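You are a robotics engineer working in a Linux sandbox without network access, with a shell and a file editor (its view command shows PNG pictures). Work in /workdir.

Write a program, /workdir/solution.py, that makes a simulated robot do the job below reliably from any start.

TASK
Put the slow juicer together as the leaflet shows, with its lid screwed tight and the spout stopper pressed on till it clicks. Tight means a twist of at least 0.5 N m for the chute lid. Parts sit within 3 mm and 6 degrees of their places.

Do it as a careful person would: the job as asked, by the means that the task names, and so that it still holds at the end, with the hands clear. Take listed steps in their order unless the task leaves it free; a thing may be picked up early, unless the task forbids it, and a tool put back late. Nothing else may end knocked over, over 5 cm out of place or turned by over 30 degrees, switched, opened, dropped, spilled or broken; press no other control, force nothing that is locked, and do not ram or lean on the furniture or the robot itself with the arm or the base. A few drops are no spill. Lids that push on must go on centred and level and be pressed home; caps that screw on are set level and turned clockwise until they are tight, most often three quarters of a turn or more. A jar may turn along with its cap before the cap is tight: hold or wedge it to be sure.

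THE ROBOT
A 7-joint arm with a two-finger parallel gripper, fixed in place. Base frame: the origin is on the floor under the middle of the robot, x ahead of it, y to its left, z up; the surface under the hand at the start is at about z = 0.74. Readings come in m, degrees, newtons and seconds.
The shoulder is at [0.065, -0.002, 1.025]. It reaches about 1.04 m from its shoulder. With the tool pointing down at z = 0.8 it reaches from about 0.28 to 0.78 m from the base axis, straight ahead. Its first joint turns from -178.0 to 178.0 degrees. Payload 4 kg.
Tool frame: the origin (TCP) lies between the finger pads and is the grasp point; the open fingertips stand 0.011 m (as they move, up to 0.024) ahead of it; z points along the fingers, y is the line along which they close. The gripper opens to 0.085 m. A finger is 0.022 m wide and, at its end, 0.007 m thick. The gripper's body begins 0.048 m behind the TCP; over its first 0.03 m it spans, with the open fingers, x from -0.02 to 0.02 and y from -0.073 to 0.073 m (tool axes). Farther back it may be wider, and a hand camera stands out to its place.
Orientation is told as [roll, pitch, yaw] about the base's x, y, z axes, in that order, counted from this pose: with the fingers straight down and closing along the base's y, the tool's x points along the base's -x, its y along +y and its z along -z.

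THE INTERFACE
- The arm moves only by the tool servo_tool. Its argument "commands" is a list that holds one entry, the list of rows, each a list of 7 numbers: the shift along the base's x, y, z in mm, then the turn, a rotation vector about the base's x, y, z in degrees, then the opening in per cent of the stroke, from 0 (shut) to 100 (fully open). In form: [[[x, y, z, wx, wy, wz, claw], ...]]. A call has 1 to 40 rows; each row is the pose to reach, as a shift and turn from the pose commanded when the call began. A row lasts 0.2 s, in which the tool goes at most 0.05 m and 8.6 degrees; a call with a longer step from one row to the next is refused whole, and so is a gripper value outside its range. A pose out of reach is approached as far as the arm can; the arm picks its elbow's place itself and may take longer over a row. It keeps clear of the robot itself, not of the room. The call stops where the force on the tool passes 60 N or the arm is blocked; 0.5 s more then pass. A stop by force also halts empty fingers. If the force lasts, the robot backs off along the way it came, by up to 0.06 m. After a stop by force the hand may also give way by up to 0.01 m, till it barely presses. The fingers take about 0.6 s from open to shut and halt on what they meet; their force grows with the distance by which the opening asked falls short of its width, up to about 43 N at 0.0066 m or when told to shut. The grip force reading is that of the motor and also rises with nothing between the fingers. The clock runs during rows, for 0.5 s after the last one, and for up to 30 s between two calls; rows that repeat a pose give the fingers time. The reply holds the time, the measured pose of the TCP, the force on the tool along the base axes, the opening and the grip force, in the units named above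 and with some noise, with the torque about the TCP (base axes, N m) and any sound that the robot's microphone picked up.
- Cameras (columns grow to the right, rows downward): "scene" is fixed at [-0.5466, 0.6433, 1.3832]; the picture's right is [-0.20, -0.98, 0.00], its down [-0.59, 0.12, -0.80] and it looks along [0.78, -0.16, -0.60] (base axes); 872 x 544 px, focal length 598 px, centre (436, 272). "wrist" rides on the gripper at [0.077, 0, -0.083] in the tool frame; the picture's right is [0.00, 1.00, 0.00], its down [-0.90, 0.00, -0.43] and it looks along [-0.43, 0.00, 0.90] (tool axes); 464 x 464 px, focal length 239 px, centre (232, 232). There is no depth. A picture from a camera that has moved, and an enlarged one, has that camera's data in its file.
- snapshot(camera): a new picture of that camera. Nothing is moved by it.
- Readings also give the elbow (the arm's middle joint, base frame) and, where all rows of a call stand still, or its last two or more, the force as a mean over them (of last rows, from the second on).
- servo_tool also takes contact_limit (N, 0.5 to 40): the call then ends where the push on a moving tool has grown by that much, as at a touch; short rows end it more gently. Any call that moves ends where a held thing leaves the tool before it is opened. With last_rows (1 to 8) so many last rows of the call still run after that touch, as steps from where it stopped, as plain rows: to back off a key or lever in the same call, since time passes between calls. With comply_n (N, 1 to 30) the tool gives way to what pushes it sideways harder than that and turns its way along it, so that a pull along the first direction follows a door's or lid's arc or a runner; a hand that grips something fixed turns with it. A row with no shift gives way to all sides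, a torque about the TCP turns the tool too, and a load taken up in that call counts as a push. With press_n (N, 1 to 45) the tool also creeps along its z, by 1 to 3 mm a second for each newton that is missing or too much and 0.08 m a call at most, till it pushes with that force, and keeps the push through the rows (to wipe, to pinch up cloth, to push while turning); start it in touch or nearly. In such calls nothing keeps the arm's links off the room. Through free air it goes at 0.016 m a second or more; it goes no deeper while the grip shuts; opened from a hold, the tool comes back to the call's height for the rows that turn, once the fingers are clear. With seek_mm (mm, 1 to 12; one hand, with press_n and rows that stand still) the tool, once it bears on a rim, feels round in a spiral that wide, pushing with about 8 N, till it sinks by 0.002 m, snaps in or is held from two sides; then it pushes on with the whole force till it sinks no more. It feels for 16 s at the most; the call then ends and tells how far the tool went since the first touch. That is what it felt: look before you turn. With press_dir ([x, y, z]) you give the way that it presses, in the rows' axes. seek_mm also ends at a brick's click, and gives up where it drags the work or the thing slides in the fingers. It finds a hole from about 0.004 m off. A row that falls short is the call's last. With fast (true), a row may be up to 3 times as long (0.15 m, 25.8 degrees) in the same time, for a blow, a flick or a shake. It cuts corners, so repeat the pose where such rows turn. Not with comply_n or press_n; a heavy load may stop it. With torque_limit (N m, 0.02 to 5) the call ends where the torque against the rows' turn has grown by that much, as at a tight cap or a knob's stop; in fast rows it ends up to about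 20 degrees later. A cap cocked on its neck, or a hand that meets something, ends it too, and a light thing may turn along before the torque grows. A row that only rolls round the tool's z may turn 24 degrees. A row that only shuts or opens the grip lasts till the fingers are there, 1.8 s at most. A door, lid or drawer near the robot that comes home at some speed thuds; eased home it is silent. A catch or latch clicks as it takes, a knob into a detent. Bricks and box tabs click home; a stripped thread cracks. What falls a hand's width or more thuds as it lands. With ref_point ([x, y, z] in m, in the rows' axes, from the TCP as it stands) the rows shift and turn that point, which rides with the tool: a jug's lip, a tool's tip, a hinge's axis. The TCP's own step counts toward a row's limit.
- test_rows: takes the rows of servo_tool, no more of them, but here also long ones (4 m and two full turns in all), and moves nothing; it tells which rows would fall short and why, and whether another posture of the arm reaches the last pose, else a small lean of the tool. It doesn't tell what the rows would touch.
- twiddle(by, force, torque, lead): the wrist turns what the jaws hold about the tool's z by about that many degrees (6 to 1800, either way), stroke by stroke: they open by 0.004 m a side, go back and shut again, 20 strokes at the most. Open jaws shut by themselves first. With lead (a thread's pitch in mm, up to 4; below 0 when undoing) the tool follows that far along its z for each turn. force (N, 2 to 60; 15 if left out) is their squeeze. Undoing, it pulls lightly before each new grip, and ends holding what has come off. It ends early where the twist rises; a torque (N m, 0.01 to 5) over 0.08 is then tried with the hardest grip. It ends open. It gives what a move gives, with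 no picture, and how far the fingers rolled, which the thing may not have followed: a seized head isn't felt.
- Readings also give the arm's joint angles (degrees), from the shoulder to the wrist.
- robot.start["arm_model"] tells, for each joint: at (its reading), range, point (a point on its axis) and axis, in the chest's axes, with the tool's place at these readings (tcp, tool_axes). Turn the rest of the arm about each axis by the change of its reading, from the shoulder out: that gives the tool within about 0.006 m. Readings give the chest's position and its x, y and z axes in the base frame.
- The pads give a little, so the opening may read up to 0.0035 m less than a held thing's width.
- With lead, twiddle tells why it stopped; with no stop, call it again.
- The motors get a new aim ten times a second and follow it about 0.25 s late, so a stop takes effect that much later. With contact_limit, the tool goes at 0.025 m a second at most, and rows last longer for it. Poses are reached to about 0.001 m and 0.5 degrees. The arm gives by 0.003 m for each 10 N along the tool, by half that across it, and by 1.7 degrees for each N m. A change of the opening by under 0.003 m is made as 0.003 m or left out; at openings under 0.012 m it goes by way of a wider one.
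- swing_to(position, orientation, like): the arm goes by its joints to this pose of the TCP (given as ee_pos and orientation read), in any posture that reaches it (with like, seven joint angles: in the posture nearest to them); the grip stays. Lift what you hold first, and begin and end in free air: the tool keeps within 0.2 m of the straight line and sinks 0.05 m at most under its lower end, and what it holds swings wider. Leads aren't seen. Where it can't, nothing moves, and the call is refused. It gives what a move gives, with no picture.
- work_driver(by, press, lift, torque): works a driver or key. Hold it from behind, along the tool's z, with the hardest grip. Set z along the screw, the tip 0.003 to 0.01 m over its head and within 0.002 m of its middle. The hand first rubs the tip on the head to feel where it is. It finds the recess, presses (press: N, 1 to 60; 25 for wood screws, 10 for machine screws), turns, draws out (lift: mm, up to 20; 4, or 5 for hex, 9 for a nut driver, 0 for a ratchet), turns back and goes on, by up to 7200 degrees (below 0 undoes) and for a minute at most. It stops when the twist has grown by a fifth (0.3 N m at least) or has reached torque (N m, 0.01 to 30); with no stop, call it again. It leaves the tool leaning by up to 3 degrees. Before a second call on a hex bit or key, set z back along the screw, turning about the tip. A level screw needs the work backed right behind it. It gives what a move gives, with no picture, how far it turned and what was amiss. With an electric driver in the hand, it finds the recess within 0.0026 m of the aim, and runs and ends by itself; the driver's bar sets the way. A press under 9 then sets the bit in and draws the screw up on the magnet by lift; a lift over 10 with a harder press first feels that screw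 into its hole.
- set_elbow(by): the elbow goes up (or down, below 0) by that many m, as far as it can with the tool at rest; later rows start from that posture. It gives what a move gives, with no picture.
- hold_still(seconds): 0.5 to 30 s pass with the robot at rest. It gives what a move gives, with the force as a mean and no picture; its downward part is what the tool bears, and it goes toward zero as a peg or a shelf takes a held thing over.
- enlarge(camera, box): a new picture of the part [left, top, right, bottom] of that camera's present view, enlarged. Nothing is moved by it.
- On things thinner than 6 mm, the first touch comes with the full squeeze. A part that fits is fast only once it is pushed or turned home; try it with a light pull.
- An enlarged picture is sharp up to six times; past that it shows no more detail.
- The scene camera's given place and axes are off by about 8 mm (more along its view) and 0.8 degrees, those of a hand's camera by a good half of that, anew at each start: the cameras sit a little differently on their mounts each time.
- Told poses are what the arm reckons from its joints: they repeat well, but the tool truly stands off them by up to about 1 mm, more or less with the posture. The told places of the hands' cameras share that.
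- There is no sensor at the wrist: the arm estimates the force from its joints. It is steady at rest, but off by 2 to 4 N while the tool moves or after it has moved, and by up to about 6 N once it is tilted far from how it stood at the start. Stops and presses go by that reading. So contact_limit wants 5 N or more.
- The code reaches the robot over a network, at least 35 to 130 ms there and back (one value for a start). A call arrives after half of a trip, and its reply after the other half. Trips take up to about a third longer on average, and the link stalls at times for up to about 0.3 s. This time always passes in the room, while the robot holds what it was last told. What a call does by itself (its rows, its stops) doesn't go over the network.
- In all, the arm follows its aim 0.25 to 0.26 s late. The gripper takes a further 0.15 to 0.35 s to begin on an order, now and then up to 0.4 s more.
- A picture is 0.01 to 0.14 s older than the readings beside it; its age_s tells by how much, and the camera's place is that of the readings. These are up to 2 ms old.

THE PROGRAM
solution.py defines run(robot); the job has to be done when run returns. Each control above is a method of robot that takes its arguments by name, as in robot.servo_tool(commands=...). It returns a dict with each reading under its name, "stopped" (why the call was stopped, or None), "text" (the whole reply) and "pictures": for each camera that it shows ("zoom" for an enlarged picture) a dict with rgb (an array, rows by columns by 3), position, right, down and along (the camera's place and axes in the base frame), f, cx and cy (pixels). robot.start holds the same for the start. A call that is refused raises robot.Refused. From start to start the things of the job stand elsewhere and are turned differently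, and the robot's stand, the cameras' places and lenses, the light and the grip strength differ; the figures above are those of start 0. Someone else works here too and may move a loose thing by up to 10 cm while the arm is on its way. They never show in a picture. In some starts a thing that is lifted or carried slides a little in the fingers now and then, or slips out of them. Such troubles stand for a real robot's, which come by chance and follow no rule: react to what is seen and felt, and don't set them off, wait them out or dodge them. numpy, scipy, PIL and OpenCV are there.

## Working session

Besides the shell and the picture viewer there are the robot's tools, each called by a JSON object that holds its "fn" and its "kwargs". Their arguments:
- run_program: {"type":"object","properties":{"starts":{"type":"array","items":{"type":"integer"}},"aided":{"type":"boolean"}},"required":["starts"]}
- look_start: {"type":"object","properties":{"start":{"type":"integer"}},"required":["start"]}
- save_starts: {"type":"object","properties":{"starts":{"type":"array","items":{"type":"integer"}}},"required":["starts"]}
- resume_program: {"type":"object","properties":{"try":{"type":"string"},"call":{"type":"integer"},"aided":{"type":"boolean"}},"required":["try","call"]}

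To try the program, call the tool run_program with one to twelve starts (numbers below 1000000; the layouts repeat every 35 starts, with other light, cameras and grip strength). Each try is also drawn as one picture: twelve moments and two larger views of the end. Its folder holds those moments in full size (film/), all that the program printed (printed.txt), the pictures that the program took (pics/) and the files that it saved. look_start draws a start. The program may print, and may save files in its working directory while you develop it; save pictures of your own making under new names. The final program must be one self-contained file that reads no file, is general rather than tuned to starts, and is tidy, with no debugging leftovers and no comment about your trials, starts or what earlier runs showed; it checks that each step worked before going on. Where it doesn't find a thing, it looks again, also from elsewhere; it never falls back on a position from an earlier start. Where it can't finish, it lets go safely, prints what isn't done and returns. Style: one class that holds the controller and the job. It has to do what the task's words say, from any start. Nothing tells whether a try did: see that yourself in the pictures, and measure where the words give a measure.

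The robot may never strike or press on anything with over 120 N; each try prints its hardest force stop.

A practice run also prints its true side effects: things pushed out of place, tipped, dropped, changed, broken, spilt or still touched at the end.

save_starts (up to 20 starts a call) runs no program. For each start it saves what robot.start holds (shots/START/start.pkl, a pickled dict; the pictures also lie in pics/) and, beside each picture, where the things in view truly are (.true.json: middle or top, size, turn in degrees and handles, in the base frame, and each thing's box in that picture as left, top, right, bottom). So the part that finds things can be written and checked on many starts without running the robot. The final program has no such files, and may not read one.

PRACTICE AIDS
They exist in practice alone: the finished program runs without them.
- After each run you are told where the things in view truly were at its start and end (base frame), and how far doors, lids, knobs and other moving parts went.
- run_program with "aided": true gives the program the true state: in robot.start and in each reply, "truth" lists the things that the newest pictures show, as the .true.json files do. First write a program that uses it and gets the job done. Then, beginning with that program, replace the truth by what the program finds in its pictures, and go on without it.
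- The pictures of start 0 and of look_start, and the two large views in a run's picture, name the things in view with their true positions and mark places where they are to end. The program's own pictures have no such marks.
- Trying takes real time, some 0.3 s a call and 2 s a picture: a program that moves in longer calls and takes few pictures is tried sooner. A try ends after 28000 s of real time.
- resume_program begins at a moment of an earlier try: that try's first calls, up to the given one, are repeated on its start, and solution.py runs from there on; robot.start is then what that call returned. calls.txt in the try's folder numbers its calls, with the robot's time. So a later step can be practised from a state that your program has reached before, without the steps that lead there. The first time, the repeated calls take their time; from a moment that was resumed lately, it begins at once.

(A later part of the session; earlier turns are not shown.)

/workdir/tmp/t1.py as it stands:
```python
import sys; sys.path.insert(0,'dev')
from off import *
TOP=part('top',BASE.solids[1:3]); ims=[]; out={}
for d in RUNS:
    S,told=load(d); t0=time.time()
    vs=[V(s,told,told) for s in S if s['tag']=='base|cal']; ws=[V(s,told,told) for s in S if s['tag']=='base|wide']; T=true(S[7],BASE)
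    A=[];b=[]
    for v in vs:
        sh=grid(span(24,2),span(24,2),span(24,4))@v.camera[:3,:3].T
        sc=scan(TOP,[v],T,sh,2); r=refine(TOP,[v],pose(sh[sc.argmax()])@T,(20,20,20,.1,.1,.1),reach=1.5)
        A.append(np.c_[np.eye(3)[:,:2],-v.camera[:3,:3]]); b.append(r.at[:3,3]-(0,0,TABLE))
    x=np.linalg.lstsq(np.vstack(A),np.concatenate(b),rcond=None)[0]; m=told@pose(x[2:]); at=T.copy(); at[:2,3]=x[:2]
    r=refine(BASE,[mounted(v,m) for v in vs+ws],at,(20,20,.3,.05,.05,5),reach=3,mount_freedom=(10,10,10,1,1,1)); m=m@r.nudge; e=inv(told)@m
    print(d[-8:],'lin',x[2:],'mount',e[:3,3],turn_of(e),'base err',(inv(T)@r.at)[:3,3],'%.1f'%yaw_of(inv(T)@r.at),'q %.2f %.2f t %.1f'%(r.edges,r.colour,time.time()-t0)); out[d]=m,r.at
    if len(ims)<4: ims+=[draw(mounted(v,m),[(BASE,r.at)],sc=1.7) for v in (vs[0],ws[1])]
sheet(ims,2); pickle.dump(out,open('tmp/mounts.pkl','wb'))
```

```bash
cd /workdir && sed -n 1,320p src/e_job.py | cat -n
```

```text
     1	# ---------------------------------------------------------------- the job
     2	
     3	# How far a fit may stray from its guess, along and about x, y and z.
     4	STANDING, ANY_WAY, IN_HAND = (6, 6, 2, 0.3, 0.3, 5), (6, 6, 6, 5, 5, 5), (4, 1, 4, 3, 4, 3)
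     5	TOUCH = 8                         # N
     6	TIGHT, FIRMLY_TIGHT = 0.55, 0.68  # N m
     7	SLANT = np.array([0.38, 0.30])    # of the push on the stopper, along the bowl's x and y
     8	STOPOVER_COST = 25
     9	ATTEMPTS = 12
    10	
    11	
    12	class Assembler:
    13	    """Drives the robot through the job.
    14	
    15	    InterruptedError tells of a setback after which a step is tried again, RuntimeError of giving up.
    16	    """
    17	
    18	    def __init__(self, robot):
    19	        self.robot = robot
    20	        self.opening = STROKE
    21	        self.heard = ""
    22	        self.at = {}            # by name, the pose in which a part was last seen
    23	        self.done = []          # the names of the parts that are fitted
    24	        self.parking = []       # places on the trays, each with the radius that it has room for
    25	        self.tried = []         # tool poses at which a grip came to nothing
    26	        self.retreat = None     # the pose from which the hand last felt its way toward a part
    27	        self.base_found = False
    28	        self.load = None        # the part in the hand: its grip, its pose in the tool frame, its origin
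    29	        self.read(robot.start)
    30	        self.lens = view_of(robot.start["pictures"]["wrist"])
    31	        self.mount = self.told_mount = inv(self.tool) @ self.lens.camera
    32	
    33	    # ---- moving
    34	
    35	    def read(self, reply):
    36	        turn = Rotation.from_euler("xyz", reply["orientation"], degrees=True).as_rotvec(degrees=True)
    37	        self.tool = pose(1000 * np.array(reply["ee_pos"]), turn) @ DOWN
    38	        self.width = 1000 * reply["grip_width"]
    39	        self.force, self.twist = np.array(reply["force"]), reply["ft_torque"][2]
    40	        self.contorted = abs(wrapped(reply["joint angles"][2])) > 60 or reply["joint angles"][5] < 0
    41	        self.heard += str(reply.get("heard") or "")
    42	
    43	    def servo(self, rows, **limits):
    44	        """Runs rows of shifts and turns; False if one of the limits ended them."""
    45	        claw = 100 * min(1.0, self.opening / STROKE)
    46	        try:
    47	            reply = self.robot.servo_tool(commands=[[[*map(float, row), claw] for row in rows]], **limits)
    48	        except self.robot.Refused as refusal:
    49	            raise InterruptedError(str(refusal)) from refusal
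    50	        self.read(reply)
    51	        stop = reply["stopped"] or ""
    52	        if self.load and ("left the tool" in stop or self.width < self.load.least_width):
    53	            raise InterruptedError(f"the {self.load.thing.name} slipped")
    54	        if stop and not limits:
    55	            raise InterruptedError(stop)
    56	        return not stop
    57	
    58	    def follow(self, way, **limits):
    59	        return all(self.servo([(*(tool - self.tool)[:3, 3], *turn_of(tool @ inv(self.tool)))
    60	                               for tool in way[first:first + 40]], **limits)
    61	                   for first in range(0, len(way), 40))
    62	
    63	    def move(self, goal, **limits):
    64	        self.retreat = self.tool if limits else None
    65	        return self.follow(way_between(self.tool, goal), **limits)
    66	
    67	    def fingers(self, opening):
    68	        self.opening = opening
    69	        self.servo(np.zeros((2, 6)))
    70	
    71	    def others(self, *things):
    72	        """Each part that has been seen, with its pose, but for these and the one in the hand."""
    73	        return [(other, self.at[other.name]) for other in [BASE] + STEPS
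    74	                if other.name in self.at and all(other is not thing for thing in things)]
    75	
    76	    def cloud(self, *things):
    77	        return np.vstack([np.zeros((1, 3))] + [apply(at, other.skin) for other, at in self.others(*things)])
    78	
    79	    def neighbours(self, thing):
    80	        """The loose parts near this one, each with its pose, the nearest first."""
    81	        gaps = [(norm((at - self.at[thing.name])[:2, 3]) - other.radius, other, at)
    82	                for other, at in self.others(thing, BASE) if other.name not in self.done]
    83	        return [(other, at) for gap, other, at in sorted(gaps, key=lambda entry: entry[0]) if gap < 210]
    84	
    85	    def travel(self, goal):
    86	        """Goes up, across and down to a pose, with the hand and its load clear of all parts."""
    87	        cloud, balls = self.cloud()[::11], np.vstack([hand_balls(self.width), hand_balls(self.opening)])
    88	        if self.load:
    89	            skin = apply(self.load.held, self.load.thing.skin[::13])
    90	            balls = np.vstack([balls, np.c_[skin, np.full(len(skin), 5)]])
    91	        height = max(self.tool[2, 3], goal[2, 3])
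    92	        for tool in way_between(self.tool, goal):
    93	            centres = apply(tool, balls[:, :3])
    94	            near = norm(centres[:, None, :2] - cloud[:, :2], axis=2) < balls[:, 3:] + 25
    95	            levels = np.where(near, cloud[:, 2] + 25, 0).max(1, initial=OVER_PARTS)
    96	            height = max(height, tool[2, 3] + max(levels + balls[:, 3] - centres[:, 2]))
    97	        way, self.retreat = [self.tool], None
    98	        for corner in (raised(self.tool, height - self.tool[2, 3]), raised(goal, height - goal[2, 3]), goal):
    99	            way += way_between(way[-1], corner)
   100	        self.follow(way[1:])
   101	        if norm((self.tool - goal)[:3, 3]) > 8 or norm(turn_of(self.tool @ inv(goal))) > 4:
   102	            raise InterruptedError("the arm fell short")
   103	
   104	    def straighten(self):
   105	        """Swings the arm by its joints into a plain posture, elbow up, high over the table."""
   106	        bearing = float(np.clip(heading(wrist_of(self.tool)), -50, 50))
   107	        position = (SHOULDER + 420 * ring(np.radians(bearing)) + (0, 0, OVER_ALL - SHOULDER[2])) / 1000
   108	        with suppress(self.robot.Refused):
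   109	            self.read(self.robot.swing_to(position=position.tolist(), orientation=[0, 0, wrapped(bearing + 180)],
   110	                                          like=[bearing, 20, 0, 70, 0, 90, 0]))
   111	
   112	    def back_off(self):
   113	        """Frees the hand after a setback; a part that it still holds goes back where it came from."""
   114	        with suppress(InterruptedError):
   115	            if self.load:
   116	                self.read(self.robot.hold_still(seconds=2))
   117	                if self.width > self.load.least_width:
   118	                    tool = self.load.origin @ inv(self.load.held)
   119	                    self.travel(raised(tool, 30))
   120	                    self.move(tool, contact_limit=TOUCH)
   121	            elif self.retreat is not None:
   122	                self.fingers(self.opening or self.width + 10)
   123	                self.move(self.retreat)
   124	        with suppress(InterruptedError):
   125	            if self.load:
   126	                x, y, _ = apply(self.tool @ self.load.held, self.load.thing.middle)
   127	                below = [at for at in (self.load.origin, self.load.goal.at) if norm(at[:2, 3] - (x, y)) < 50]
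   128	                self.release(below[0] if below else pose((x, y, TRAY)))
   129	            if self.contorted:
   130	                self.move(raised(self.tool, OVER_ALL - self.tool[2, 3]))
   131	                self.straighten()
   132	
   133	    # ---- looking
   134	
   135	    def picture(self, point=None, radius=None):
   136	        """A view from the hand camera: all of it, or enlarged to that radius about a point."""
   137	        if point is None:
   138	            picture = self.robot.snapshot(camera="wrist")["pictures"]["wrist"]
   139	        else:
   140	            self.lens.camera, size = self.tool @ self.mount, len(self.lens.free)
   141	            half = int(np.clip(self.lens.f * radius / apply(inv(self.lens.camera), point)[2], size / 12 + 1, size / 2))
   142	            u, v = (int(np.clip(value, half, size - half)) for value in project(self.lens, point))
   143	            box = [u - half, v - half, u + half, v + half]
   144	            picture = self.robot.enlarge(camera="wrist", box=box)["pictures"]["zoom"]
   145	        view = view_of(picture, tool=camera_of(picture) @ inv(self.told_mount), opening=self.width)
   146	        return mounted(view, self.mount)
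   147	
   148	    def close_up(self, thing, at, margin=15):
   149	        return self.picture(apply(at, thing.middle), thing.size + margin)
   150	
   151	    def face(self, point, distance, roll, least_lean=0):
   152	        """Brings the camera to about that distance from a point."""
   153	        obstacles, choices = cKDTree(self.cloud()), []
   154	        for lean, farther in grid(range(-30, 60, 5), range(-60, 160, 20)):
   155	            tool = hand_over(point, roll, lean)
   156	            tool = pose(point - apply(tool @ self.mount, (distance + farther) * np.array([0, -0.15, 1]))) @ tool
   157	            low = max(0, OVER_PARTS + 20 - tool[2, 3])
   158	            choices.append((abs(lean - least_lean) / 10 + abs(farther) / 30 + low / 5 + strain(tool)
   159	                            + crowding(raised(tool, -20), STROKE, obstacles), tool))
   160	        if not self.load:
   161	            self.opening = STROKE
   162	        self.travel(min(choices, key=lambda choice: choice[0])[1])
   163	
   164	    def find_base(self):
   165	        """Finds the base and, by it, where the hand camera really sits."""
   166	        hint = red_patch(view_of(self.robot.start["pictures"]["scene"]))
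   167	        places = [SHOULDER * (1, 1, 0) + (0, 0, TABLE) + 520 * ring(np.radians(a)) for a in (35, 75, -5, 115, -45)]
   168	        self.straighten()
   169	        for place in ([] if hint is None else [hint]) + places:
   170	            self.face(place, 380, 0)
   171	            view = self.picture()
   172	            patch = red_patch(view)
   173	            if patch is None:
   174	                continue
   175	            rough = sweep(BASE, [view], [pose((*patch[:2], TABLE))], grid(span(70, 7), span(70, 7), [0]), 7, 1)[0][1]
   176	            top, close, wide = apply(rough, (0, 0, 100)), [], []
   177	            for roll, distance in ((110, 330), (40, 230), (-40, 330), (-110, 230)):
   178	                self.face(top, distance, roll)
   179	                wide.append(self.picture())
   180	                close.append(self.picture(top, 120))
   181	            at, mount = calibrated(close, rough, self.mount)
   182	            views = [mounted(view, mount) for view in close + wide]
   183	            fit = match(BASE, views, sweep(BASE, wide, [at], np.zeros((1, 3)), 4, 1, apart=1),
   184	                        (20, 20, 0.3, 0.05, 0.05, 5), mount_freedom=(10, 10, 10, 1, 1, 1))
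   185	            if fit.quality > BASE.good_fit:
   186	                self.at[BASE.name], self.mount = fit.at, mount @ fit.nudge
   187	                self.base_found = True
   188	                return
   189	        raise RuntimeError("the base is nowhere to be seen")
   190	
   191	    def lookouts(self):
   192	        """Places on the table on either side of the base."""
   193	        out = (self.at[BASE.name][:3, 3] - SHOULDER)[:2]
   194	        return [SHOULDER * (1, 1, 0) + (0, 0, TRAY) + (norm(out) + farther) * ring(np.radians(heading(out) + aside))
   195	                for aside, farther in ((-38, 20), (35, 110), (-22, 60), (50, 90), (-55, 20), (18, 130))]
   196	
   197	    def unoccupied(self, thing, places):
   198	        """Which of the places no other part stands on."""
   199	        return cKDTree(self.cloud(thing)[:, :2]).query(places[:, :2])[0] > 0.6 * thing.radius
   200	
   201	    def spot(self, things, view, places, least_score=0.08):
   202	        """Finds those of the things that stand on one of the places; each find is checked enlarged."""
   203	        places = places[in_reach(places) & (sample(view.free, project(view, places)) > 0)]
   204	        guesses, found = [], []
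   205	        for thing in things:
   206	            free = places[self.unoccupied(thing, places)]
   207	            for score, at in sweep(thing, [view], [np.eye(4)], free, 5, 6, apart=15) if len(free) else ():
   208	                if score > least_score:
   209	                    guesses.append((score, thing, refine(thing, [view], at, STANDING, reach=4)))
   210	        for _, thing, fit in sorted(guesses, key=lambda guess: -guess[0] * guess[2].quality ** 2):
   211	            if thing.name not in found and fit.quality > 0.22 and self.unoccupied(thing, fit.at[None, :3, 3])[0]:
   212	                close = [self.close_up(thing, fit.at)]
   213	                nearby = best_guesses(thing, close, [fit.at], grid(span(6, 2), span(6, 2), [0]), 2, 2)
   214	                fit = match(thing, close, nearby, STANDING, others=self.others(thing))
   215	                if fit.quality > thing.good_fit:
   216	                    self.at[thing.name] = fit.at
   217	                    found.append(thing.name)
   218	        return found
   219	
   220	    def survey(self):
   221	        """Finds the parts on the trays, and notes where a part could be set down."""
   222	        for place in self.lookouts():
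   223	            missing = [thing for thing in STEPS if thing.name not in self.at]
   224	            if missing:
   225	                self.face(place, 420, 0, least_lean=15)
   226	                self.spot(missing, self.picture(), place + grid(span(330, 5), span(330, 5), [0]))
   227	        homes = np.array([at[:3, 3] for _, at in self.others(BASE)])
   228	        for thing, at in self.others(BASE):
   229	            centre = homes[norm(homes - at[:3, 3], axis=1) < 240].mean(0)
   230	            self.parking += [(centre, 70), ((centre + at[:3, 3]) / 2, thing.radius + 30), (at[:3, 3], thing.radius)]
   231	
   232	    def inspect(self, thing, guess, again=True):
   233	        """Measures a part, whichever way it lies near the guess, from two sides; False if it is not there."""
   234	        middle, views = apply(guess, thing.middle), []
   235	        self.at[thing.name] = guess
   236	        for roll in sorted((-65, 65), key=lambda roll: abs(roll - roll_of(self.tool))):
   237	            self.face(middle, 170 + thing.size, roll)
   238	            views.append(self.close_up(thing, guess, 25))
   239	
   240	        def best_near(*poses):
   241	            turned = [rocked(thing, at, turn) for at in poses for turn in grid(span(8, 4), span(8, 4), [0])]
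   242	            guesses = best_guesses(thing, views, turned, grid(span(8, 2), span(8, 2), np.arange(-10, 42, 2)), 2, 3)
   243	            return match(thing, views, guesses + [(0, at) for at in poses], ANY_WAY, reach=2, others=self.others(thing))
   244	
   245	        fit = best_near(guess)
   246	        if fit.quality < thing.sure_fit or tilt_of(fit.at) > 10:
   247	            guesses = sweep(thing, views, [pose(middle) @ turned @ pose(-thing.middle) for turned in tumbles(15)],
   248	                            grid(span(30, 5), span(30, 5), span(20, 5)), 5, 8)
   249	            places = np.append(middle[:2], TRAY) + grid(span(30, 3), span(30, 3), (-4, 0))
   250	            guesses += sweep(thing, views, stable_poses(thing), places, 3, 3)
   251	            at = match(thing, views, guesses + [(0, fit.at)], ANY_WAY, reach=4, others=self.others(thing)).at
   252	            fit = best_near(at, rocked(thing, at, (180, 0, 0)))
   253	        if again and fit.quality > 0.3 and norm(apply(fit.at, thing.middle) - middle) > 20:
   254	            return self.inspect(thing, fit.at, again=False)
   255	        if fit.quality < thing.good_fit + (0 if again else 0.05):
   256	            del self.at[thing.name]
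   257	            return False
   258	        self.at[thing.name] = fit.at
   259	        return True
   260	
   261	    def sightings(self, thing, views, place):
   262	        """Poses, the likeliest first, in which a fallen part may lie round a place or on the juicer."""
   263	        cloud, others = cKDTree(self.cloud(thing)), self.others(thing)
   264	        step, news = float(np.clip(thing.size / 4, 5, 8)), [unexplained(view, others) for view in views]
   265	        high = apply(self.at[BASE.name], grid(span(150, step), span(64, step), np.arange(10, 290, 12)))
   266	        anywhere = np.vstack([place + grid(span(300, step), span(300, step), [0]),
   267	                              high[cloud.query(high)[0] < thing.radius / 2 + 6]])
   268	        fits = []
   269	        for poses, places, spacing in ((stable_poses(thing), place + grid(span(300, 5), span(300, 5), (-4, 0)), 5),
   270	                                       ([resting(thing, turned, (0, 0, 0)) for turned in tumbles(18)], anywhere, step)):
   271	            places = places[in_reach(places) & (cloud.query(places + (0, 0, min(thing.middle[2], thing.radius)))[0] > 5)]
   272	            for score, at in sweep(thing, news, poses, places, spacing, 4, apart=20):
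   273	                fits.append((score, refine(thing, views, at, ANY_WAY, others, spacing)))
   274	        return [fit.at for score, fit in sorted(fits, key=lambda f: -f[0] * f[1].quality) if fit.quality > 0.15]
   275	
   276	    def search(self, thing, last_seen):
   277	        """Looks for a lost part, upright or fallen, from where it was last seen outward."""
   278	        tried = []
   279	        for place in sorted(self.lookouts() + [np.append(last_seen[:2], TRAY)], key=lambda p: norm(p - last_seen)):
   280	            views = []
   281	            for roll in (-60, 60):
   282	                self.face(place, 430, roll)
   283	                views.append(self.picture())
   284	                if self.spot([thing], views[-1], place + grid(span(300, 5), span(300, 5), [0])):
   285	                    if self.inspect(thing, self.at[thing.name]):
   286	                        return
   287	            for guess in self.sightings(thing, views, place)[:5]:
   288	                if all(norm(apply(guess - other, thing.middle)) > 15 for other in tried):
   289	                    tried.append(guess)
   290	                    if self.inspect(thing, guess):
   291	                        return
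   292	        raise RuntimeError(f"the {thing.name} is nowhere to be seen")
   293	
   294	    def locate(self, thing):
   295	        guess = self.at.get(thing.name)
   296	        if guess is None or not self.inspect(thing, guess):
   297	            self.search(thing, (self.at[BASE.name] if guess is None else guess)[:3, 3])
   298	
   299	    def watch_neighbours(self, thing):
   300	        """Makes sure that the loose parts round this one still stand where they were seen."""
   301	        view = self.picture()
   302	        for other, at in self.neighbours(thing):
   303	            fit = refine(other, [view], at, STANDING, self.others(other), reach=2)
   304	            if fit.quality > 0.4 and fit.share > 0.5:
   305	                continue
   306	            around = grid(span(110, 5), span(110, 5), [0])
   307	            around = np.append(at[:2, 3], TRAY) + around[norm(around, axis=1) > 12]
   308	            if self.spot([other], view, around, 0.15) and norm((self.at[other.name] - at)[:2, 3]) > 6:
   309	                raise InterruptedError(f"the {other.name} has moved")
   310	
   311	    def watch_base(self):
   312	        """Makes sure that the base, while it is bare and loose, still stands where it was seen."""
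   313	        at = self.at[BASE.name]
   314	        self.face(apply(at, BASE.middle), 400, 0)
   315	        fit = refine(CROWN, [self.close_up(CROWN, at)], at, STANDING)
   316	        if fit.quality < 0.3 or norm((fit.at - at)[:2, 3]) > 2.5:
   317	            self.base_found = False
   318	            raise InterruptedError("the base has moved")
   319	
   320	    def measure_load(self):
```

```bash
cd /workdir && cat -n src/e_job.py | sed -n 321,620p
```

```text
   321	        """Sees how the load sits in the fingers; gives how far it is from where it was thought to be."""
   322	        thing, held = self.load.thing, self.load.held
   323	        view = self.close_up(thing, self.tool @ held, 30)
   324	        view.tool = np.eye(4)
   325	        views, pads = [mounted(view, self.mount)], (0, 0, tip_ahead(self.width) - 8)
   326	        for scale in (1, 3):
   327	            turns = scale * grid(span(3, 3), span(12, 3), span(4, 4) if self.load.grip.radius else [0])
   328	            guesses = best_guesses(thing, views, [swung(held, pads, turn) for turn in turns],
   329	                                   scale * grid(span(10.5, 1.5), span(1.5, 1.5), span(10.5, 1.5)), 1.5 * scale, 4)
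   330	            fit = match(thing, views, guesses + [(0, held)], scale * np.array(IN_HAND), reach=1 + scale, prior=held)
   331	            if fit.quality > thing.good_fit - 0.035 * scale:
   332	                self.load.held = fit.at
   333	                return norm(apply(fit.at - held, thing.skin), axis=1).mean()
   334	        raise InterruptedError(f"the {thing.name} is not to be made out in the fingers")
   335	
   336	    # ---- planning
   337	
   338	    def seat_of(self, thing):
   339	        host = self.at[thing.seat.host.name]
   340	        x, y, _ = apply(host, (thing.seat.x, 0, TABLE + thing.seat.entry - host[2, 3]))
   341	        return pose((x, y, TABLE + thing.seat.z), (0, 0, yaw_of(self.at[BASE.name])))
   342	
   343	    def seated(self, thing, proud=2.6, tilt=5.0):
   344	        """Whether a part was last seen in its place, standing out by no more than proud."""
   345	        off = inv(self.seat_of(thing)) @ self.at[thing.name]
   346	        x, y, z = apply(off, thing.middle) - thing.middle
   347	        return (np.hypot(x, y) < thing.seat.play and -5 < z < proud and tilt_of(off) < tilt
   348	                and not (thing.keyed and abs(yaw_of(off)) > 5))
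   349	
   350	    def seat_goals(self, thing):
   351	        """The turns in which a part may go on its seat; a keyed one may have to be turned in two goes.
   352	
   353	        It comes down a little to one side where that leaves it more room to swing in the fingers.
   354	        """
   355	        seat, at, cloud = thing.seat, self.seat_of(thing), self.cloud(thing)
   356	        shifts = grid(span(24, 8), span(24, 8), [seat.entry - seat.z + 25])
   357	        room = cKDTree(cloud[cloud[:, 2] > TABLE + seat.entry + 15, :2]).query(at[:2, 3] + shifts[:, :2])[0]
   358	        shift = shifts[np.argmax(np.minimum(room, thing.radius + 35) - norm(shifts[:, :2], axis=1) / 2)]
   359	        turns = [(0, yaw) for yaw in range(0, 360, 10)]
   360	        if thing.keyed:
   361	            on_base = norm((self.at[thing.name] - at)[:2, 3]) < 20
   362	            turns = [(0, 0)] + [(12 + 20 * on_base, yaw) for yaw in (45, -45, 135, -135, 180)]
   363	        return [SimpleNamespace(cost=cost, at=at @ spin(yaw), over=pose(shift) @ at @ spin(yaw), on_seat=True,
   364	                                drop=seat.drop, entry=seat.entry - seat.z) for cost, yaw in turns]
   365	
   366	    def free_places(self, thing):
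   367	        """The roomiest few places on the trays to set a part down on."""
   368	        at, cloud = self.at[thing.name], cKDTree(self.cloud(thing)[:, :2])
   369	        room = [(min(cloud.query(place[:2])[0] - thing.size, radius - thing.radius + 1), place)
   370	                for place, radius in self.parking if tilt_of(at) > 10 or norm(place - at[:3, 3]) > 50]
   371	        return [place for gap, place in sorted(room, key=first, reverse=True) if gap > 0][:3]
   372	
   373	    def stopovers(self, thing, hold, places):
   374	        """Goals at which to set a part down, as near to upright as the hold allows."""
   375	        lean, axis = tilt_of(hold @ DOWN), unit(np.cross(hold[:3, 2], (0, 0, -1)))
   376	        for tilt in {max(0, lean - tool_lean) for tool_lean in (60, 50, 40, 30)}:
   377	            if tilt <= max(0, tilt_of(self.at[thing.name]) - 40):
   378	                down = resting(thing, pose(turn=tilt * axis), (0, 0, 0))
   379	                for (rank, place), yaw in product(enumerate(places), range(0, 360, 20)):
   380	                    at = pose(place, (0, 0, yaw)) @ down
   381	                    yield SimpleNamespace(cost=STOPOVER_COST + tilt / 5 + 10 * (tilt > 20) + rank, at=at,
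   382	                                          over=raised(at, 60), on_seat=False, drop=0, entry=12)
   383	
   384	    def plan(self, thing, to_seat=True, without=None):
   385	        """The easiest way to grip a part and take it to its seat or, failing that, to a stopover."""
   386	        at = self.at[thing.name]
   387	        if thing is SEAL and tilt_of(at) > 90:
   388	            at = self.at[thing.name] = rocked(thing, at, (180, 0, 0))
   389	        obstacles, places = cKDTree(self.cloud(thing, without)), self.free_places(thing)
   390	        seats, lifted = self.seat_goals(thing) if to_seat else [], raised(at, max(25, OVER_PARTS - at[2, 3]))
   391	
   392	        def effort(tool, opening, over):
   393	            cost = max(strain(tool), strain(over), strain(drawn_back(tool, 40)))
   394	            failures = sum(norm((other - tool) * (50, 50, 50, 1)) < 25 for other in self.tried)
   395	            return cost if np.isinf(cost) else cost + crowding(tool, opening, obstacles) + 8 * failures
   396	
   397	        best, least = None, 100
   398	        for lean, grip, flip in product(sorted(span(170, 5), key=abs), thing.grips, (0, 180)):
   399	            extra = min(abs(lean), 40 + abs(lean) / 10) / 4
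   400	            if not grip.leans[0] <= abs(lean) <= grip.leans[1] or (flip and not grip.radius) or extra > least:
   401	                continue
   402	            holds = [hold_on(thing, grip, at, heading(at[2]) + yaw, flip, lean) for yaw in range(0, 360, 10)]
   403	            picks = sorted(((extra + effort(at @ hold, grip.opening, lifted @ hold), hold)
   404	                            for hold in holds if hold is not None), key=first)
   405	            for cost, hold in picks if thing.keyed else picks[:1]:
   406	                goals = list(self.stopovers(thing, hold, places)) if cost + STOPOVER_COST < least else []
   407	                for goal in seats + goals if grip is thing.grips[0] else goals:
   408	                    total = cost + goal.cost
   409	                    if total < least:
   410	                        total += effort(raised(goal.at, goal.drop) @ hold, grip.release, goal.over @ hold)
   411	                    if total < least:
   412	                        least = total
   413	                        best = SimpleNamespace(cost=total, thing=thing, grip=grip, hold=hold, goal=goal)
   414	        return best
   415	
   416	    # ---- handling
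   417	
   418	    def pick(self, plan):
   419	        """Goes down round a part in stages, looking again at each, and takes it."""
   420	        thing, grip, hold = plan.thing, plan.grip, plan.hold
   421	        self.opening, views, clear = grip.opening, [], grip.bite + 24
   422	        over = drawn_back(self.at[thing.name] @ hold, clear)
   423	        self.travel(raised(over, max(15, OVER_PARTS + 30 - over[2, 3])))
   424	        for back in (clear, 0, None):
   425	            at, others = self.at[thing.name], self.others(thing)
   426	            freedom = STANDING if tilt_of(at) < 2 else ANY_WAY
   427	            views.append(self.close_up(thing, at))
   428	            guesses = best_guesses(thing, views[-1:], [at], grid(span(8, 2), span(8, 2), [0]), 2, 2)
   429	            fit = match(thing, views[-1:], guesses + [(0, at)], STANDING, others=others)
   430	            if fit.quality < thing.good_fit - 0.08 or (back is None and norm((fit.at - at)[:3, 3]) > 4):
   431	                raise InterruptedError(f"the {thing.name} has moved")
   432	            at = self.at[thing.name] = refine(thing, views, fit.at, freedom, others, reach=2).at
   433	            self.watch_neighbours(thing)
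   434	            if back is not None:
   435	                goal = drawn_back(at @ hold, back)
   436	                self.move(goal, contact_limit=TOUCH)
   437	                if norm((self.tool - goal)[:3, 3]) > 5:
   438	                    raise InterruptedError(f"the way to the {thing.name} is blocked")
   439	        self.fingers(0)
   440	        if not max(grip.width - 6, grip.width / 3) < self.width < grip.width + 5:
   441	            self.fingers(grip.opening)
   442	            raise InterruptedError(f"the fingers missed the {thing.name}")
   443	        self.load = SimpleNamespace(**vars(plan), held=inv(self.tool) @ at, origin=self.at.pop(thing.name),
   444	                                    least_width=max(self.width / 3, self.width - 10))
   445	        self.move(raised(self.tool, 15))
   446	
   447	    def lower(self, goal, clearance, push):
   448	        """Lines the load up over a pose and lowers it till it touches; gives the height of its foot."""
   449	        for _ in range(4):
   450	            self.move(raised(goal, clearance) @ inv(self.load.held))
   451	            if self.measure_load() < 1:
   452	                break
   453	        self.move(raised(goal, clearance - 3) @ inv(self.load.held))
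   454	        self.move(raised(goal, -3) @ inv(self.load.held), contact_limit=push)
   455	        return (self.tool @ self.load.held)[2, 3] - TABLE
   456	
   457	    def release(self, expected):
   458	        load, self.load = self.load, None
   459	        self.at[load.thing.name] = expected
   460	        self.fingers(load.grip.release)
   461	        self.move(drawn_back(self.tool, load.grip.bite + 25))
   462	
   463	    def put(self, thing, goal):
   464	        """Carries the load to its goal and lets it go there."""
   465	        if goal.on_seat and not self.done:
   466	            self.watch_base()
   467	        self.travel(goal.over @ inv(self.load.held))
   468	        self.measure_load()
   469	        on_shaft = thing is SEAL and goal.on_seat
   470	        for aside in ((0, 0), (1.5, 0), (-1.5, 0), (0, 1.5), (0, -1.5)):
   471	            foot = self.lower(pose((*aside, goal.drop)) @ goal.at, goal.entry - goal.drop + 8,
   472	                              30 if on_shaft else TOUCH)
   473	            if not goal.on_seat or foot < thing.seat.caught:
   474	                self.release(self.tool @ self.load.held if on_shaft else goal.at)
   475	                return
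   476	        raise InterruptedError(f"the {thing.name} does not go in")
   477	
   478	    def transfer(self, thing):
   479	        """Takes a part to its seat or to a stopover; a loose part that is in the way is moved first."""
   480	        plan = self.plan(thing)
   481	        for other, _ in self.neighbours(thing):
   482	            if not plan and self.plan(thing, without=other):
   483	                plan = self.plan(other, to_seat=False)
   484	        if not plan:
   485	            raise InterruptedError(f"the {thing.name} lies where the hand cannot take it")
   486	        self.heard = ""
   487	        self.tried.append(self.at[plan.thing.name] @ plan.hold)
   488	        self.pick(plan)
   489	        self.put(plan.thing, plan.goal)
   490	        self.tried.pop()
   491	
   492	    def fingertips_at(self, thing, point, opening, best_yaw=None):
   493	        """Brings both fingertips down level to a point of a part, as upright as the arm's reach allows."""
   494	        obstacles, choices = cKDTree(self.cloud(thing)), []
   495	        for yaw, lean in grid(range(0, 360, 5), span(40, 2)):
   496	            tool = pose(point + (0, 0, abs(lean) / 8), (0, 0, yaw)) @ pose(turn=(0, lean, 0)) @ DOWN
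   497	            tool = drawn_back(tool, tip_ahead(opening))
   498	            cost = abs(lean) / 2 + max(strain(tool), strain(raised(tool, 28)))
   499	            if np.isfinite(cost):
   500	                askew = 0 if best_yaw is None else np.sin(np.radians(yaw - best_yaw))
   501	                choices.append((cost + 20 * askew ** 2 + crowding(tool, opening, obstacles) / 4, tool))
   502	        tool, self.opening = min(choices, key=lambda choice: choice[0])[1], opening
   503	        self.travel(raised(tool, 28))
   504	        self.move(tool, contact_limit=TOUCH)
   505	
   506	    def bear_down(self, bowl, idle, lead, wiggle):
   507	        """Pushes at a slant, harder and harder, till the stopper clicks or something else gives."""
   508	        moved, touched = np.zeros(3), self.tool[2, 3]
   509	        for _ in range(24):
   510	            force = (self.force - idle) @ bowl
   511	            if "snap" in self.heard or norm(self.force) > 50 or self.tool[2, 3] < touched - 4:
   512	                break
   513	            aside = np.clip(0.7 * (SLANT * (force[2] + lead) + force[:2]), 0, 3)
   514	            step = bowl @ (*aside, -2.2)
   515	            moved += step
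   516	            self.servo([(*step, 0, 0, turn) for turn in ((wiggle, -wiggle, 0) if force[2] > 16 else (0,))])
   517	        self.servo([(*(-moved * share), 0, 0, 0) for share in (0.25, 0.5, 0.75, 0.9)])
   518	
   519	    def click_stopper(self):
   520	        """Presses the stopper till it clicks: wiggled in the fingers or, if they slip, with their ends.
   521	
   522	        A straight push would tip the bowl. So its tab is first turned against the base's fork,
   523	        and the push is slanted to keep it wedged there.
   524	        """
   525	        bowl, release = spin(yaw_of(self.at[BOWL.name]))[:3, :3], STOPPER.grips[0].release
   526	        top = apply(self.at[STOPPER.name], (0, 0, STOPPER.height))
   527	        if "snap" not in self.heard:
   528	            self.fingertips_at(STOPPER, top - (0, 0, 11), release, yaw_of(bowl) + heading(SLANT) + 90)
   529	            idle, before = self.force, self.tool
   530	            self.fingers(0)
   531	            self.bear_down(bowl, idle, lead=8, wiggle=4)
   532	            self.fingers(release)
   533	            top[:2] += (self.tool - before)[:2, 3]
   534	            self.move(raised(self.tool, 30))
   535	        if "snap" not in self.heard:
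   536	            self.fingertips_at(STOPPER, top + (0, 0, 0.5), 0, yaw_of(bowl) + 20)
   537	            self.bear_down(bowl, self.force, lead=4, wiggle=0)
   538	            self.move(raised(self.tool, 30))
   539	        return "snap" in self.heard
   540	
   541	    def press_seal(self):
   542	        """Pushes the seal down the shaft with a finger on either side of it."""
   543	        top = np.append(self.at[BASE.name][:2, 3], max(self.at[SEAL.name][2, 3] + SEAL.height, TABLE + BASE.height))
   544	        self.fingertips_at(SEAL, top + (0, 0, 3), 16)
   545	        self.servo(np.zeros((14, 6)), press_n=34)
   546	        foot = self.tool[2, 3] - tip_ahead(self.width) - SEAL.height
   547	        self.move(raised(self.tool, 90))
   548	        if foot > TABLE + SEAL.seat.z + 2.5:
   549	            return False
   550	        self.at[SEAL.name] = self.seat_of(SEAL)
   551	        return True
   552	
   553	    def screw_lid(self):
   554	        """Turns the lid clockwise by its chute until the twist is well past tight."""
   555	        for _ in range(4):
   556	            self.opening = LID.grips[0].opening
   557	            tool = hand_over(apply(self.at[LID.name], (0, 0, 68)), 115)
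   558	            self.travel(raised(tool, 40))
   559	            if not self.move(tool, contact_limit=TOUCH):
   560	                raise InterruptedError("the way to the lid's chute is blocked")
   561	            self.fingers(0)
   562	            loose = self.servo([(0, 0, 0, 0, 0, -6 * i) for i in range(1, 34)], press_n=8, torque_limit=0.5)
   563	            twists = [0, self.twist]
   564	            while not loose and len(twists) < 11 and sorted(twists)[-2] < FIRMLY_TIGHT:
   565	                self.servo([(0, 0, -0.1, 0, 0, -4)])
   566	                twists.append(self.twist)
   567	            self.fingers(LID.grips[0].release)
   568	            self.move(raised(self.tool, 50))
   569	            if not loose:
   570	                return sorted(twists)[-2] > TIGHT
   571	        return False
   572	
   573	    # ---- the steps
   574	
   575	    def fit(self, thing):
   576	        """Brings a part to its seat, makes it fast there and sees that it sits right."""
   577	        fasten = {STOPPER.name: self.click_stopper, SEAL.name: self.press_seal, LID.name: self.screw_lid}.get(thing.name)
   578	        host, fast = thing.seat.host, False
   579	        for attempt in range(ATTEMPTS):
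   580	            try:
   581	                if not self.base_found:
   582	                    self.find_base()
   583	                if not self.parking:
   584	                    self.survey()
   585	                if host.name not in self.at or (attempt == 0 and host is BOWL and self.done[-1] != BOWL.name):
   586	                    self.locate(host)
   587	                if attempt > 0 or thing.name not in self.at:
   588	                    self.locate(thing)
   589	                if (fast or not fasten) and self.seated(thing):
   590	                    return
   591	                if fasten and self.seated(thing, proud=thing.seat.caught - thing.seat.z, tilt=12):
   592	                    fast = fasten()
   593	                elif not fast:
   594	                    self.transfer(thing)
   595	            except InterruptedError as setback:
   596	                print(f"Trying again: {setback}.")
   597	                self.back_off()
   598	        raise RuntimeError(f"the {thing.name} could not be fitted")
   599	
   600	    def run(self):
   601	        try:
   602	            for thing in STEPS:
   603	                self.fit(thing)
   604	                self.done.append(thing.name)
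   605	            print("The juicer is put together.")
   606	        except (RuntimeError, InterruptedError, self.robot.Refused) as reason:
   607	            print(f"Stopped: {reason}. Not fitted:", ", ".join(t.name for t in STEPS if t.name not in self.done))
   608	            self.back_off()
   609	
   610	
   611	def run(robot):
   612	    Assembler(robot).run()
```

```bash
cd /workdir && cat dev/ed.py && cat dev/log.py && cat dev/t1.py && awk 'length>118{print FILENAME":"FNR": "length}' src/*.py
```

```text
def edit(f,*pairs):
    f='/workdir/'+(f if '/' in f else 'src/'+f+'.py'); s=open(f).read()
    for a,b in zip(pairs[::2],pairs[1::2]):
        assert s.count(a)==1,(s.count(a),a)
        s=s.replace(a,b)
    open(f,'w').write(s)
def swap(f,start,end,new):
    f='/workdir/'+(f if '/' in f else 'src/'+f+'.py'); s=open(f).read(); a=s.index(start); b=s.index(end,a+1)
    open(f,'w').write(s[:a]+new+s[b:])


# ======== development logging
import pickle, time, traceback
np.set_printoptions(precision=1, suppress=True, linewidth=200)
TN={'base':'juicer base','bowl':'juicer bowl','auger':'pressing auger','hopper':'feed hopper','pusher':'fruit pusher'}
LOG=SimpleNamespace(truth={},clock=0,shots=[],job=None,fits=[],last=None)
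class Spy:
    def __init__(s,r): 
        s.r=r; s.start=r.start; s.Refused=r.Refused; s.note(r.start); LOG.calls=0
        if 'wrist' not in (r.start.get('pictures') or {}) or 'ee_pos' not in r.start: s.start={**s.hold_still(seconds=.5),'pictures':{**s.snapshot(camera='wrist')['pictures'],**s.snapshot(camera='scene')['pictures']}}
    def note(s,r):
        for t in r.get('truth') or []:
            o=LOG.truth.get(t['name']); j=LOG.job
            if o and j and norm(np.subtract(o['centre'],t['centre']))>.005 and TN.get(j.current,j.current)!=t['name']: print('   TRUE MOVE',t['name'],1e3*np.subtract(t['centre'],o['centre']),t['tilt'],t['yaw']-o['yaw'])
            LOG.truth[t['name']]=t
        LOG.clock=r.get('clock',LOG.clock)
        if 'joint angles' in r: LOG.last=r
        if r.get('heard'): print('   heard',r['heard'],LOG.clock)
        if r.get('stopped') and ('asked' not in r['stopped'] or 'pick' in [f.name for f in traceback.extract_stack()]): print('   STOP',r['stopped'],LOG.clock,1e3*np.array(r['ee_pos']),r['joint angles'])
        return r
    def __getattr__(s,n): LOG.calls+=1; return lambda **k: s.note(getattr(s.r,n)(**k))
def err(p,at):
    t=LOG.truth.get(TN.get(p.name,p.name))
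    c=apply(at,(0,{'bowl':-7,'base':-2}.get(p.name,0),p.height/2))
    if not t: return f'at {c} t{tilt_of(at):.0f}'
    return f"e{c-1e3*np.array(t['centre'])} t{tilt_of(at):.0f}/{t['tilt']}"+(f" y{wrapped(yaw_of(at)-t['yaw']):.0f}" if p.keyed else '')
_match=match
def match(thing,views,guesses,freedom,**k):
    f=_match(thing,views,guesses,freedom,**k); who=traceback.extract_stack(limit=2)[0].name
    if who in('calibrated','inspect'): return f
    if who=='best_near': who='inspect'
    at=f.at if who!='measure_load' else LOG.job.tool@f.at
    LOG.fits.append(dict(name=thing.name,at=f.at,who=who,q=f.quality,views=[(v.n,v.tool,v.camera) for v in views],others=[(o.name,a) for o,a in k.get('others',())]))
    print(f'    #{len(LOG.fits)-1} c{LOG.calls} {who} {thing.name} q{f.quality:.2f} s{f.share:.1f}',err(thing,at)); return f
_refine=refine
def refine(thing,views,at,*a,**k):
    f=_refine(thing,views,at,*a,**k); who=traceback.extract_stack(limit=2)[0].name
    if who=='watch_base': print(f'    p{views[0].n} {who} q{f.quality:.2f} s{f.share:.1f}',(f.at-at)[:3,3])
    return f
class Dev(Assembler):
    current=None
    def picture(s,*a):
        v=super().picture(*a); v.n=len(LOG.shots); LOG.shots.append(dict(png=cv2.imencode('.jpg',np.uint8(v.image+.5),[cv2.IMWRITE_JPEG_QUALITY,96])[1],f=v.f,centre=v.centre,tool=v.tool,camera=v.camera,opening=v.opening,truth=dict(LOG.truth),at=dict(s.at),who=[f.name for f in traceback.extract_stack(limit=3)[:2]])); return v
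    def plan(s,thing,**k):
        t=time.process_time(); p=super().plan(thing,**k)
        if p: a,b=s.at[thing.name]@p.hold,p.goal.at@p.hold; print(f'  plan {thing.name} cost {p.cost:.1f} z{p.grip.z} lean {tilt_of(p.hold@DOWN):.0f} tool {tilt_of(a@DOWN):.0f}/{tilt_of(b@DOWN):.0f} roll {roll_of(a):.0f}/{roll_of(b):.0f} seat {p.goal.on_seat} tilt {tilt_of(p.goal.at):.0f} over {(p.goal.over-p.goal.at)[:3,3]} {time.process_time()-t:.1f}s')
        else: print('  NO PLAN',thing.name)
        return p
    def lower(s,*a):
        f=super().lower(*a); print(f'  lowered {s.load.thing.name} {f-s.load.thing.seat.z:.1f} F{s.force}'); return f
    def seated(s,thing,**k):
        r=super().seated(thing,**k); off=inv(s.seat_of(thing))@s.at[thing.name]
        if norm(off[:3,3])<80: print('  seated',thing.name,r,apply(off,thing.middle)-thing.middle,f't{tilt_of(off):.1f}',k or '')
        return r
    def travel(s,goal):
        try: super().travel(goal)
        except InterruptedError as e:
            if 'short' in str(e): print('   SHORT',(s.tool-goal)[:3,3],turn_of(s.tool@inv(goal)),LOG.last['joint angles'],'strain %.1f stretch %.0f roll %.0f'%(strain(goal),norm(wrist_of(goal)),roll_of(goal)))
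            raise
    def fit(s,thing):
        s.current=thing.name; print(thing.name.upper(),LOG.clock); super().fit(thing)
    def search(s,thing,last):
        print('  SEARCH',thing.name,last,LOG.clock); super().search(thing,last)
    def servo(s,rows,**k):
        r=super().servo(rows,**k); who=traceback.extract_stack(limit=2)[0].name
        if who=='bear_down': B=s.at['bowl']; print('     click',apply(inv(B)@s.tool,(0,0,tip_ahead(0))),'F',s.force@B[:3,:3],[LOG.truth[k]['tilt'] for k in('juicer bowl','spout stopper','juicer base') if k in LOG.truth])
        if who in('screw_lid','press_seal'): print(f'     {who} z{s.tool[2,3]-740:.1f} roll {roll_of(s.tool):.0f} F{s.force} T{s.twist:.2f}',[LOG.truth[k]['tilt'] for k in('juicer bowl','spout stopper','juicer base') if k in LOG.truth])
        return r
def report():
    T=LOG.truth
    if not T: return
    g=lambda p:T[TN.get(p.name,p.name)]
    def fr(p): t=g(p); return pose((*np.array(t['centre'][:2])*1e3,0),(0,0,t['yaw']))@pose((0,{'base':2,'bowl':7}.get(p.name,0),0))
    o=[];bad=[]
    for p in STEPS:
        t=g(p); d=norm((fr(p)[:3,3]-apply(fr(p.seat.host),(p.seat.x,0,0)))[:2]); z=t['foot_top_z'][0]*1e3-740-p.seat.z
        o.append(f"{p.name.split()[-1][:4]} {d:.1f}/{z:.0f}/{t['tilt']}")
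        if np.hypot(d,z)>3.2 or t['tilt']>5: bad.append(p.name)
    print('TRUE',*o,'| BAD' if bad else '| OK',*bad)
def run(robot,job=None):
    LOG.job=j=Dev(Spy(robot))
    try: (job or Dev.run)(j)
    except Exception: print('CRASH',traceback.format_exc())
    finally:
        if LOG.truth: j.robot.snapshot(camera='scene'); j.robot.snapshot(camera='wrist')
        report(); print('END',LOG.clock,len(LOG.shots),'%.0f'%time.process_time()); pickle.dump((LOG.shots,LOG.fits,j.mount),open('log.pkl','wb')); print('\n'*3+' '*3000)
def restore(j,r,n,done):
    S,F,j.mount=pickle.load(open(f'/workdir/runs/{r}/log.pkl','rb')); j.at=dict(S[F[n]['views'][-1][0]]['at']); j.at[F[n]['name']]=F[n]['at']; j.done=[p.name for p in STEPS[:done]]; j.opening=j.width
    j.told_mount=pickle.load(open('/workdir/dev/told.pkl','rb')) if 0 else j.told_mount
    j.robot.snapshot(camera='wrist')
from lv import *
class J(Assembler):
    def __init__(s): pass
    def travel(s,t): pass
    def move(s,t,**k): s.tool=t
for r in range(140,152):
    S,F,m=load(f'037_start{r}'); n=[i for i,f in enumerate(F) if f['name']=='spout stopper' and f['who']=='inspect'][0]
    j=J(); j.at=dict(S[F[n]['views'][-1][0]]['at']); j.at['spout stopper']=F[n]['at']
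    top=apply(F[n]['at'],(0,0,18)); y=yaw_of(j.at['bowl']); o=[]
    t=time.time()
    for th,p,op,b in((STOPPER,top-(0,0,11),32.8,y+heading(SLANT)+90),(STOPPER,top,0,y+20),(SEAL,apply(j.at['base'],(0,0,163)),16,None)):
        j.fingertips_at(th,p,op,b); o.append(f"lean {tilt_of(j.tool@DOWN):.0f} askew {wrapped(2*(yaw_of(j.tool@DOWN)-(b or 0)))/2:.0f} roll {roll_of(j.tool):.0f} cr {crowding(j.tool,op,cKDTree(j.cloud(th))):.1f} st {norm(wrist_of(j.tool)):.0f}|")
    print(r,*o,'%.1f'%(time.time()-t))
src/d_sight.py:294: 120
src/e_job.py:141: 119
src/e_job.py:243: 120
src/e_job.py:270: 120
src/e_job.py:271: 121
src/e_job.py:577: 121
```

```bash
cd /workdir && cat dev/x4.py dev/sum.sh dev/click.sh dev/lv.py; ls; ls -d */0* 2>/dev/null | tail -30
```

```text
_run=run; _servo=Dev.servo
def servo(s,rows,**k):
    who=traceback.extract_stack(limit=2)[0].name
    n=s.load.thing.name if s.load else None
    if n in s.drops:
        if s.drops[n]<len(rows):
            i=max(0,int(s.drops.pop(n))); rows=list(rows); rows=(rows+rows[-1:]*5)[:i+5]; c=100*(s.width+9)/STROKE
            s.read(s.robot.servo_tool(commands=[[[*map(float,r),c*(q>=i)] for q,r in enumerate(rows)][:40]],**k))
            s.read(s.robot.servo_tool(commands=[[[0]*7]*2])); s.robot.hold_still(seconds=2); s.robot.snapshot(camera='scene'); t=LOG.truth.get(TN.get(n,n))
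            print('  DROP',n,'from',s.tool[:3,3],'w',s.width,t and (t['centre'],t['tilt'],apply(inv(s.at['base']),1e3*np.array(t['centre'])))); raise InterruptedError(f'the {n} slipped')
        s.drops[n]-=len(rows)+2.5
    r=Assembler.servo(s,rows,**k)
    if who=='bear_down': B=s.at['bowl']; print('     click',apply(inv(B)@s.tool,(0,0,tip_ahead(0))),'F',s.force@B[:3,:3],[LOG.truth[k]['tilt'] for k in('juicer bowl','spout stopper','juicer base') if k in LOG.truth])
    return r
Dev.servo=servo
def job(j):
    rng=np.random.default_rng(int(abs(j.tool[:3,3]).sum()*1000+j.lens.image.sum())+SEED)
    j.drops={STEPS[i].name:rng.uniform(4,45) for i in rng.choice(POOL,NDROP,replace=False)}; print('DROPS',j.drops)
    j.run()
def run(robot): _run(robot,job)
SEED,NDROP,POOL=2,2,list(range(12))
#!/bin/bash
for d in /workdir/runs/$1; do echo "== $(basename $d)"; grep -E "^(TRUE|END|Stopped|Trying|While|CRASH)| STOP |SEARCH|SHORT|DROP|NO PLAN|TRUE MOVE|heard (thud|crack)|Error|seat False" $d/printed.txt | cut -c1-${2:-230} | uniq -c | sed 's/^ *1 //' | head -${3:-22}; done
#!/bin/bash
for d in /workdir/runs/$1; do echo "== $(basename $d)"; awk '/  click /{a[n++]=$0;next} /snap/{s=" SNAP";next} /TRUE MOVE/{next} {if(n){print n, a[n-2] s; n=0; s=""}}' $d/printed.txt | head -4; done
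# viewer of log.pkl: lv.py run item...   item: N (fit number) or pN[:name] (picture number)
import pickle,glob,sys,time
exec(compile(''.join(open(f).read() for f in sorted(glob.glob('/workdir/src/[a-e]_*.py'))),'built','exec'))
np.set_printoptions(precision=2,suppress=True,linewidth=200)
P={p.name:p for p in [BASE]+STEPS}
TN={'base':'juicer base','bowl':'juicer bowl','auger':'pressing auger','hopper':'feed hopper','pusher':'fruit pusher'}
def load(r): return pickle.load(open(sorted(glob.glob(f'/workdir/runs/{r}/log.pkl'))[-1],'rb'))
def V(s,tool=None,camera=None):
    v=SimpleNamespace(image=np.float32(cv2.imdecode(s['png'],1)),f=s['f'],centre=s['centre'],opening=s['opening'],maps={},tool=s['tool'] if tool is None else tool,camera=s['camera'] if camera is None else camera)
    v.free=hand_mask(v); return v
def draw(view,items,text='',sc=1,others=()):
    im=np.uint8(view.image[:,:,::-1]).copy()
    im=cv2.resize(im,None,fx=sc,fy=sc,interpolation=cv2.INTER_CUBIC if sc>1 else cv2.INTER_AREA)
    for p,at in items:
        f=edge_offsets(p,view,at,[o for o in others if o[0] is not p],1.); q=f.trust/(1+(f.offsets/max(.67,2*f.blur))**2)**2
        for uv,k in zip(project(view,f.points),q): cv2.circle(im,tuple(np.int32(np.clip((uv+.5)*sc*16-8,-1e5,1e5))),14,(0,255,0) if k>.4 else (255,0,255),-1,cv2.LINE_AA,4)
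    cv2.putText(im,text,(3,14),0,.45,(0,0,0),3); cv2.putText(im,text,(3,14),0,.45,(255,255,0),1); return im
def sheet(ims,cols=4,f='/workdir/tmp/a.png'):
    ims=list(ims); cols=min(cols,len(ims))
    while len(ims)%cols: ims.append(ims[0]*0)
    cv2.imwrite(f,np.vstack([np.hstack(ims[i:i+cols]) for i in range(0,len(ims),cols)]))
if __name__=='__main__':
    ims=[]
    for a in sys.argv[1:]:
        if '_' in a: S,F,m=load(a); continue
        if a[0]=='p' or a[-1]=='+':
            k=int(a[1:]) if a[0]=='p' else F[int(a.rstrip('+'))]['views'][-1][0]+a.count('+'); s=S[k]; it=[(P[n],x) for n,x in s['at'].items()]
            ims.append(draw(V(s),it,f"p{k} {s['who']}",others=it))
        else:
            f=F[int(a)]
            for n,t,c in f['views'][:4]: ims.append(draw(V(S[n],t,c),[(P[f['name']],f['at'])],f"#{a} p{n} {f['who']} {f['name']} {f['q']:.2f}",others=[(P[n],x) for n,x in f['others']]))
    sheet(ims)
__pycache__
dev
pics
runs
shots
solution.py
src
start0
tmp
runs/037_start140
runs/037_start141
runs/037_start142
runs/037_start143
runs/037_start144
runs/037_start145
runs/037_start146
runs/037_start147
runs/037_start148
runs/037_start149
runs/037_start150
runs/037_start151
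runs/038_start149
runs/039_start149
runs/040_start141
runs/041_start141
runs/042_start152
runs/042_start153
runs/042_start154
runs/042_start155
runs/042_start156
runs/042_start157
runs/042_start158
runs/042_start159
runs/042_start177
runs/042_start178
runs/042_start182
runs/042_start184
runs/043_start158
shots/0
```

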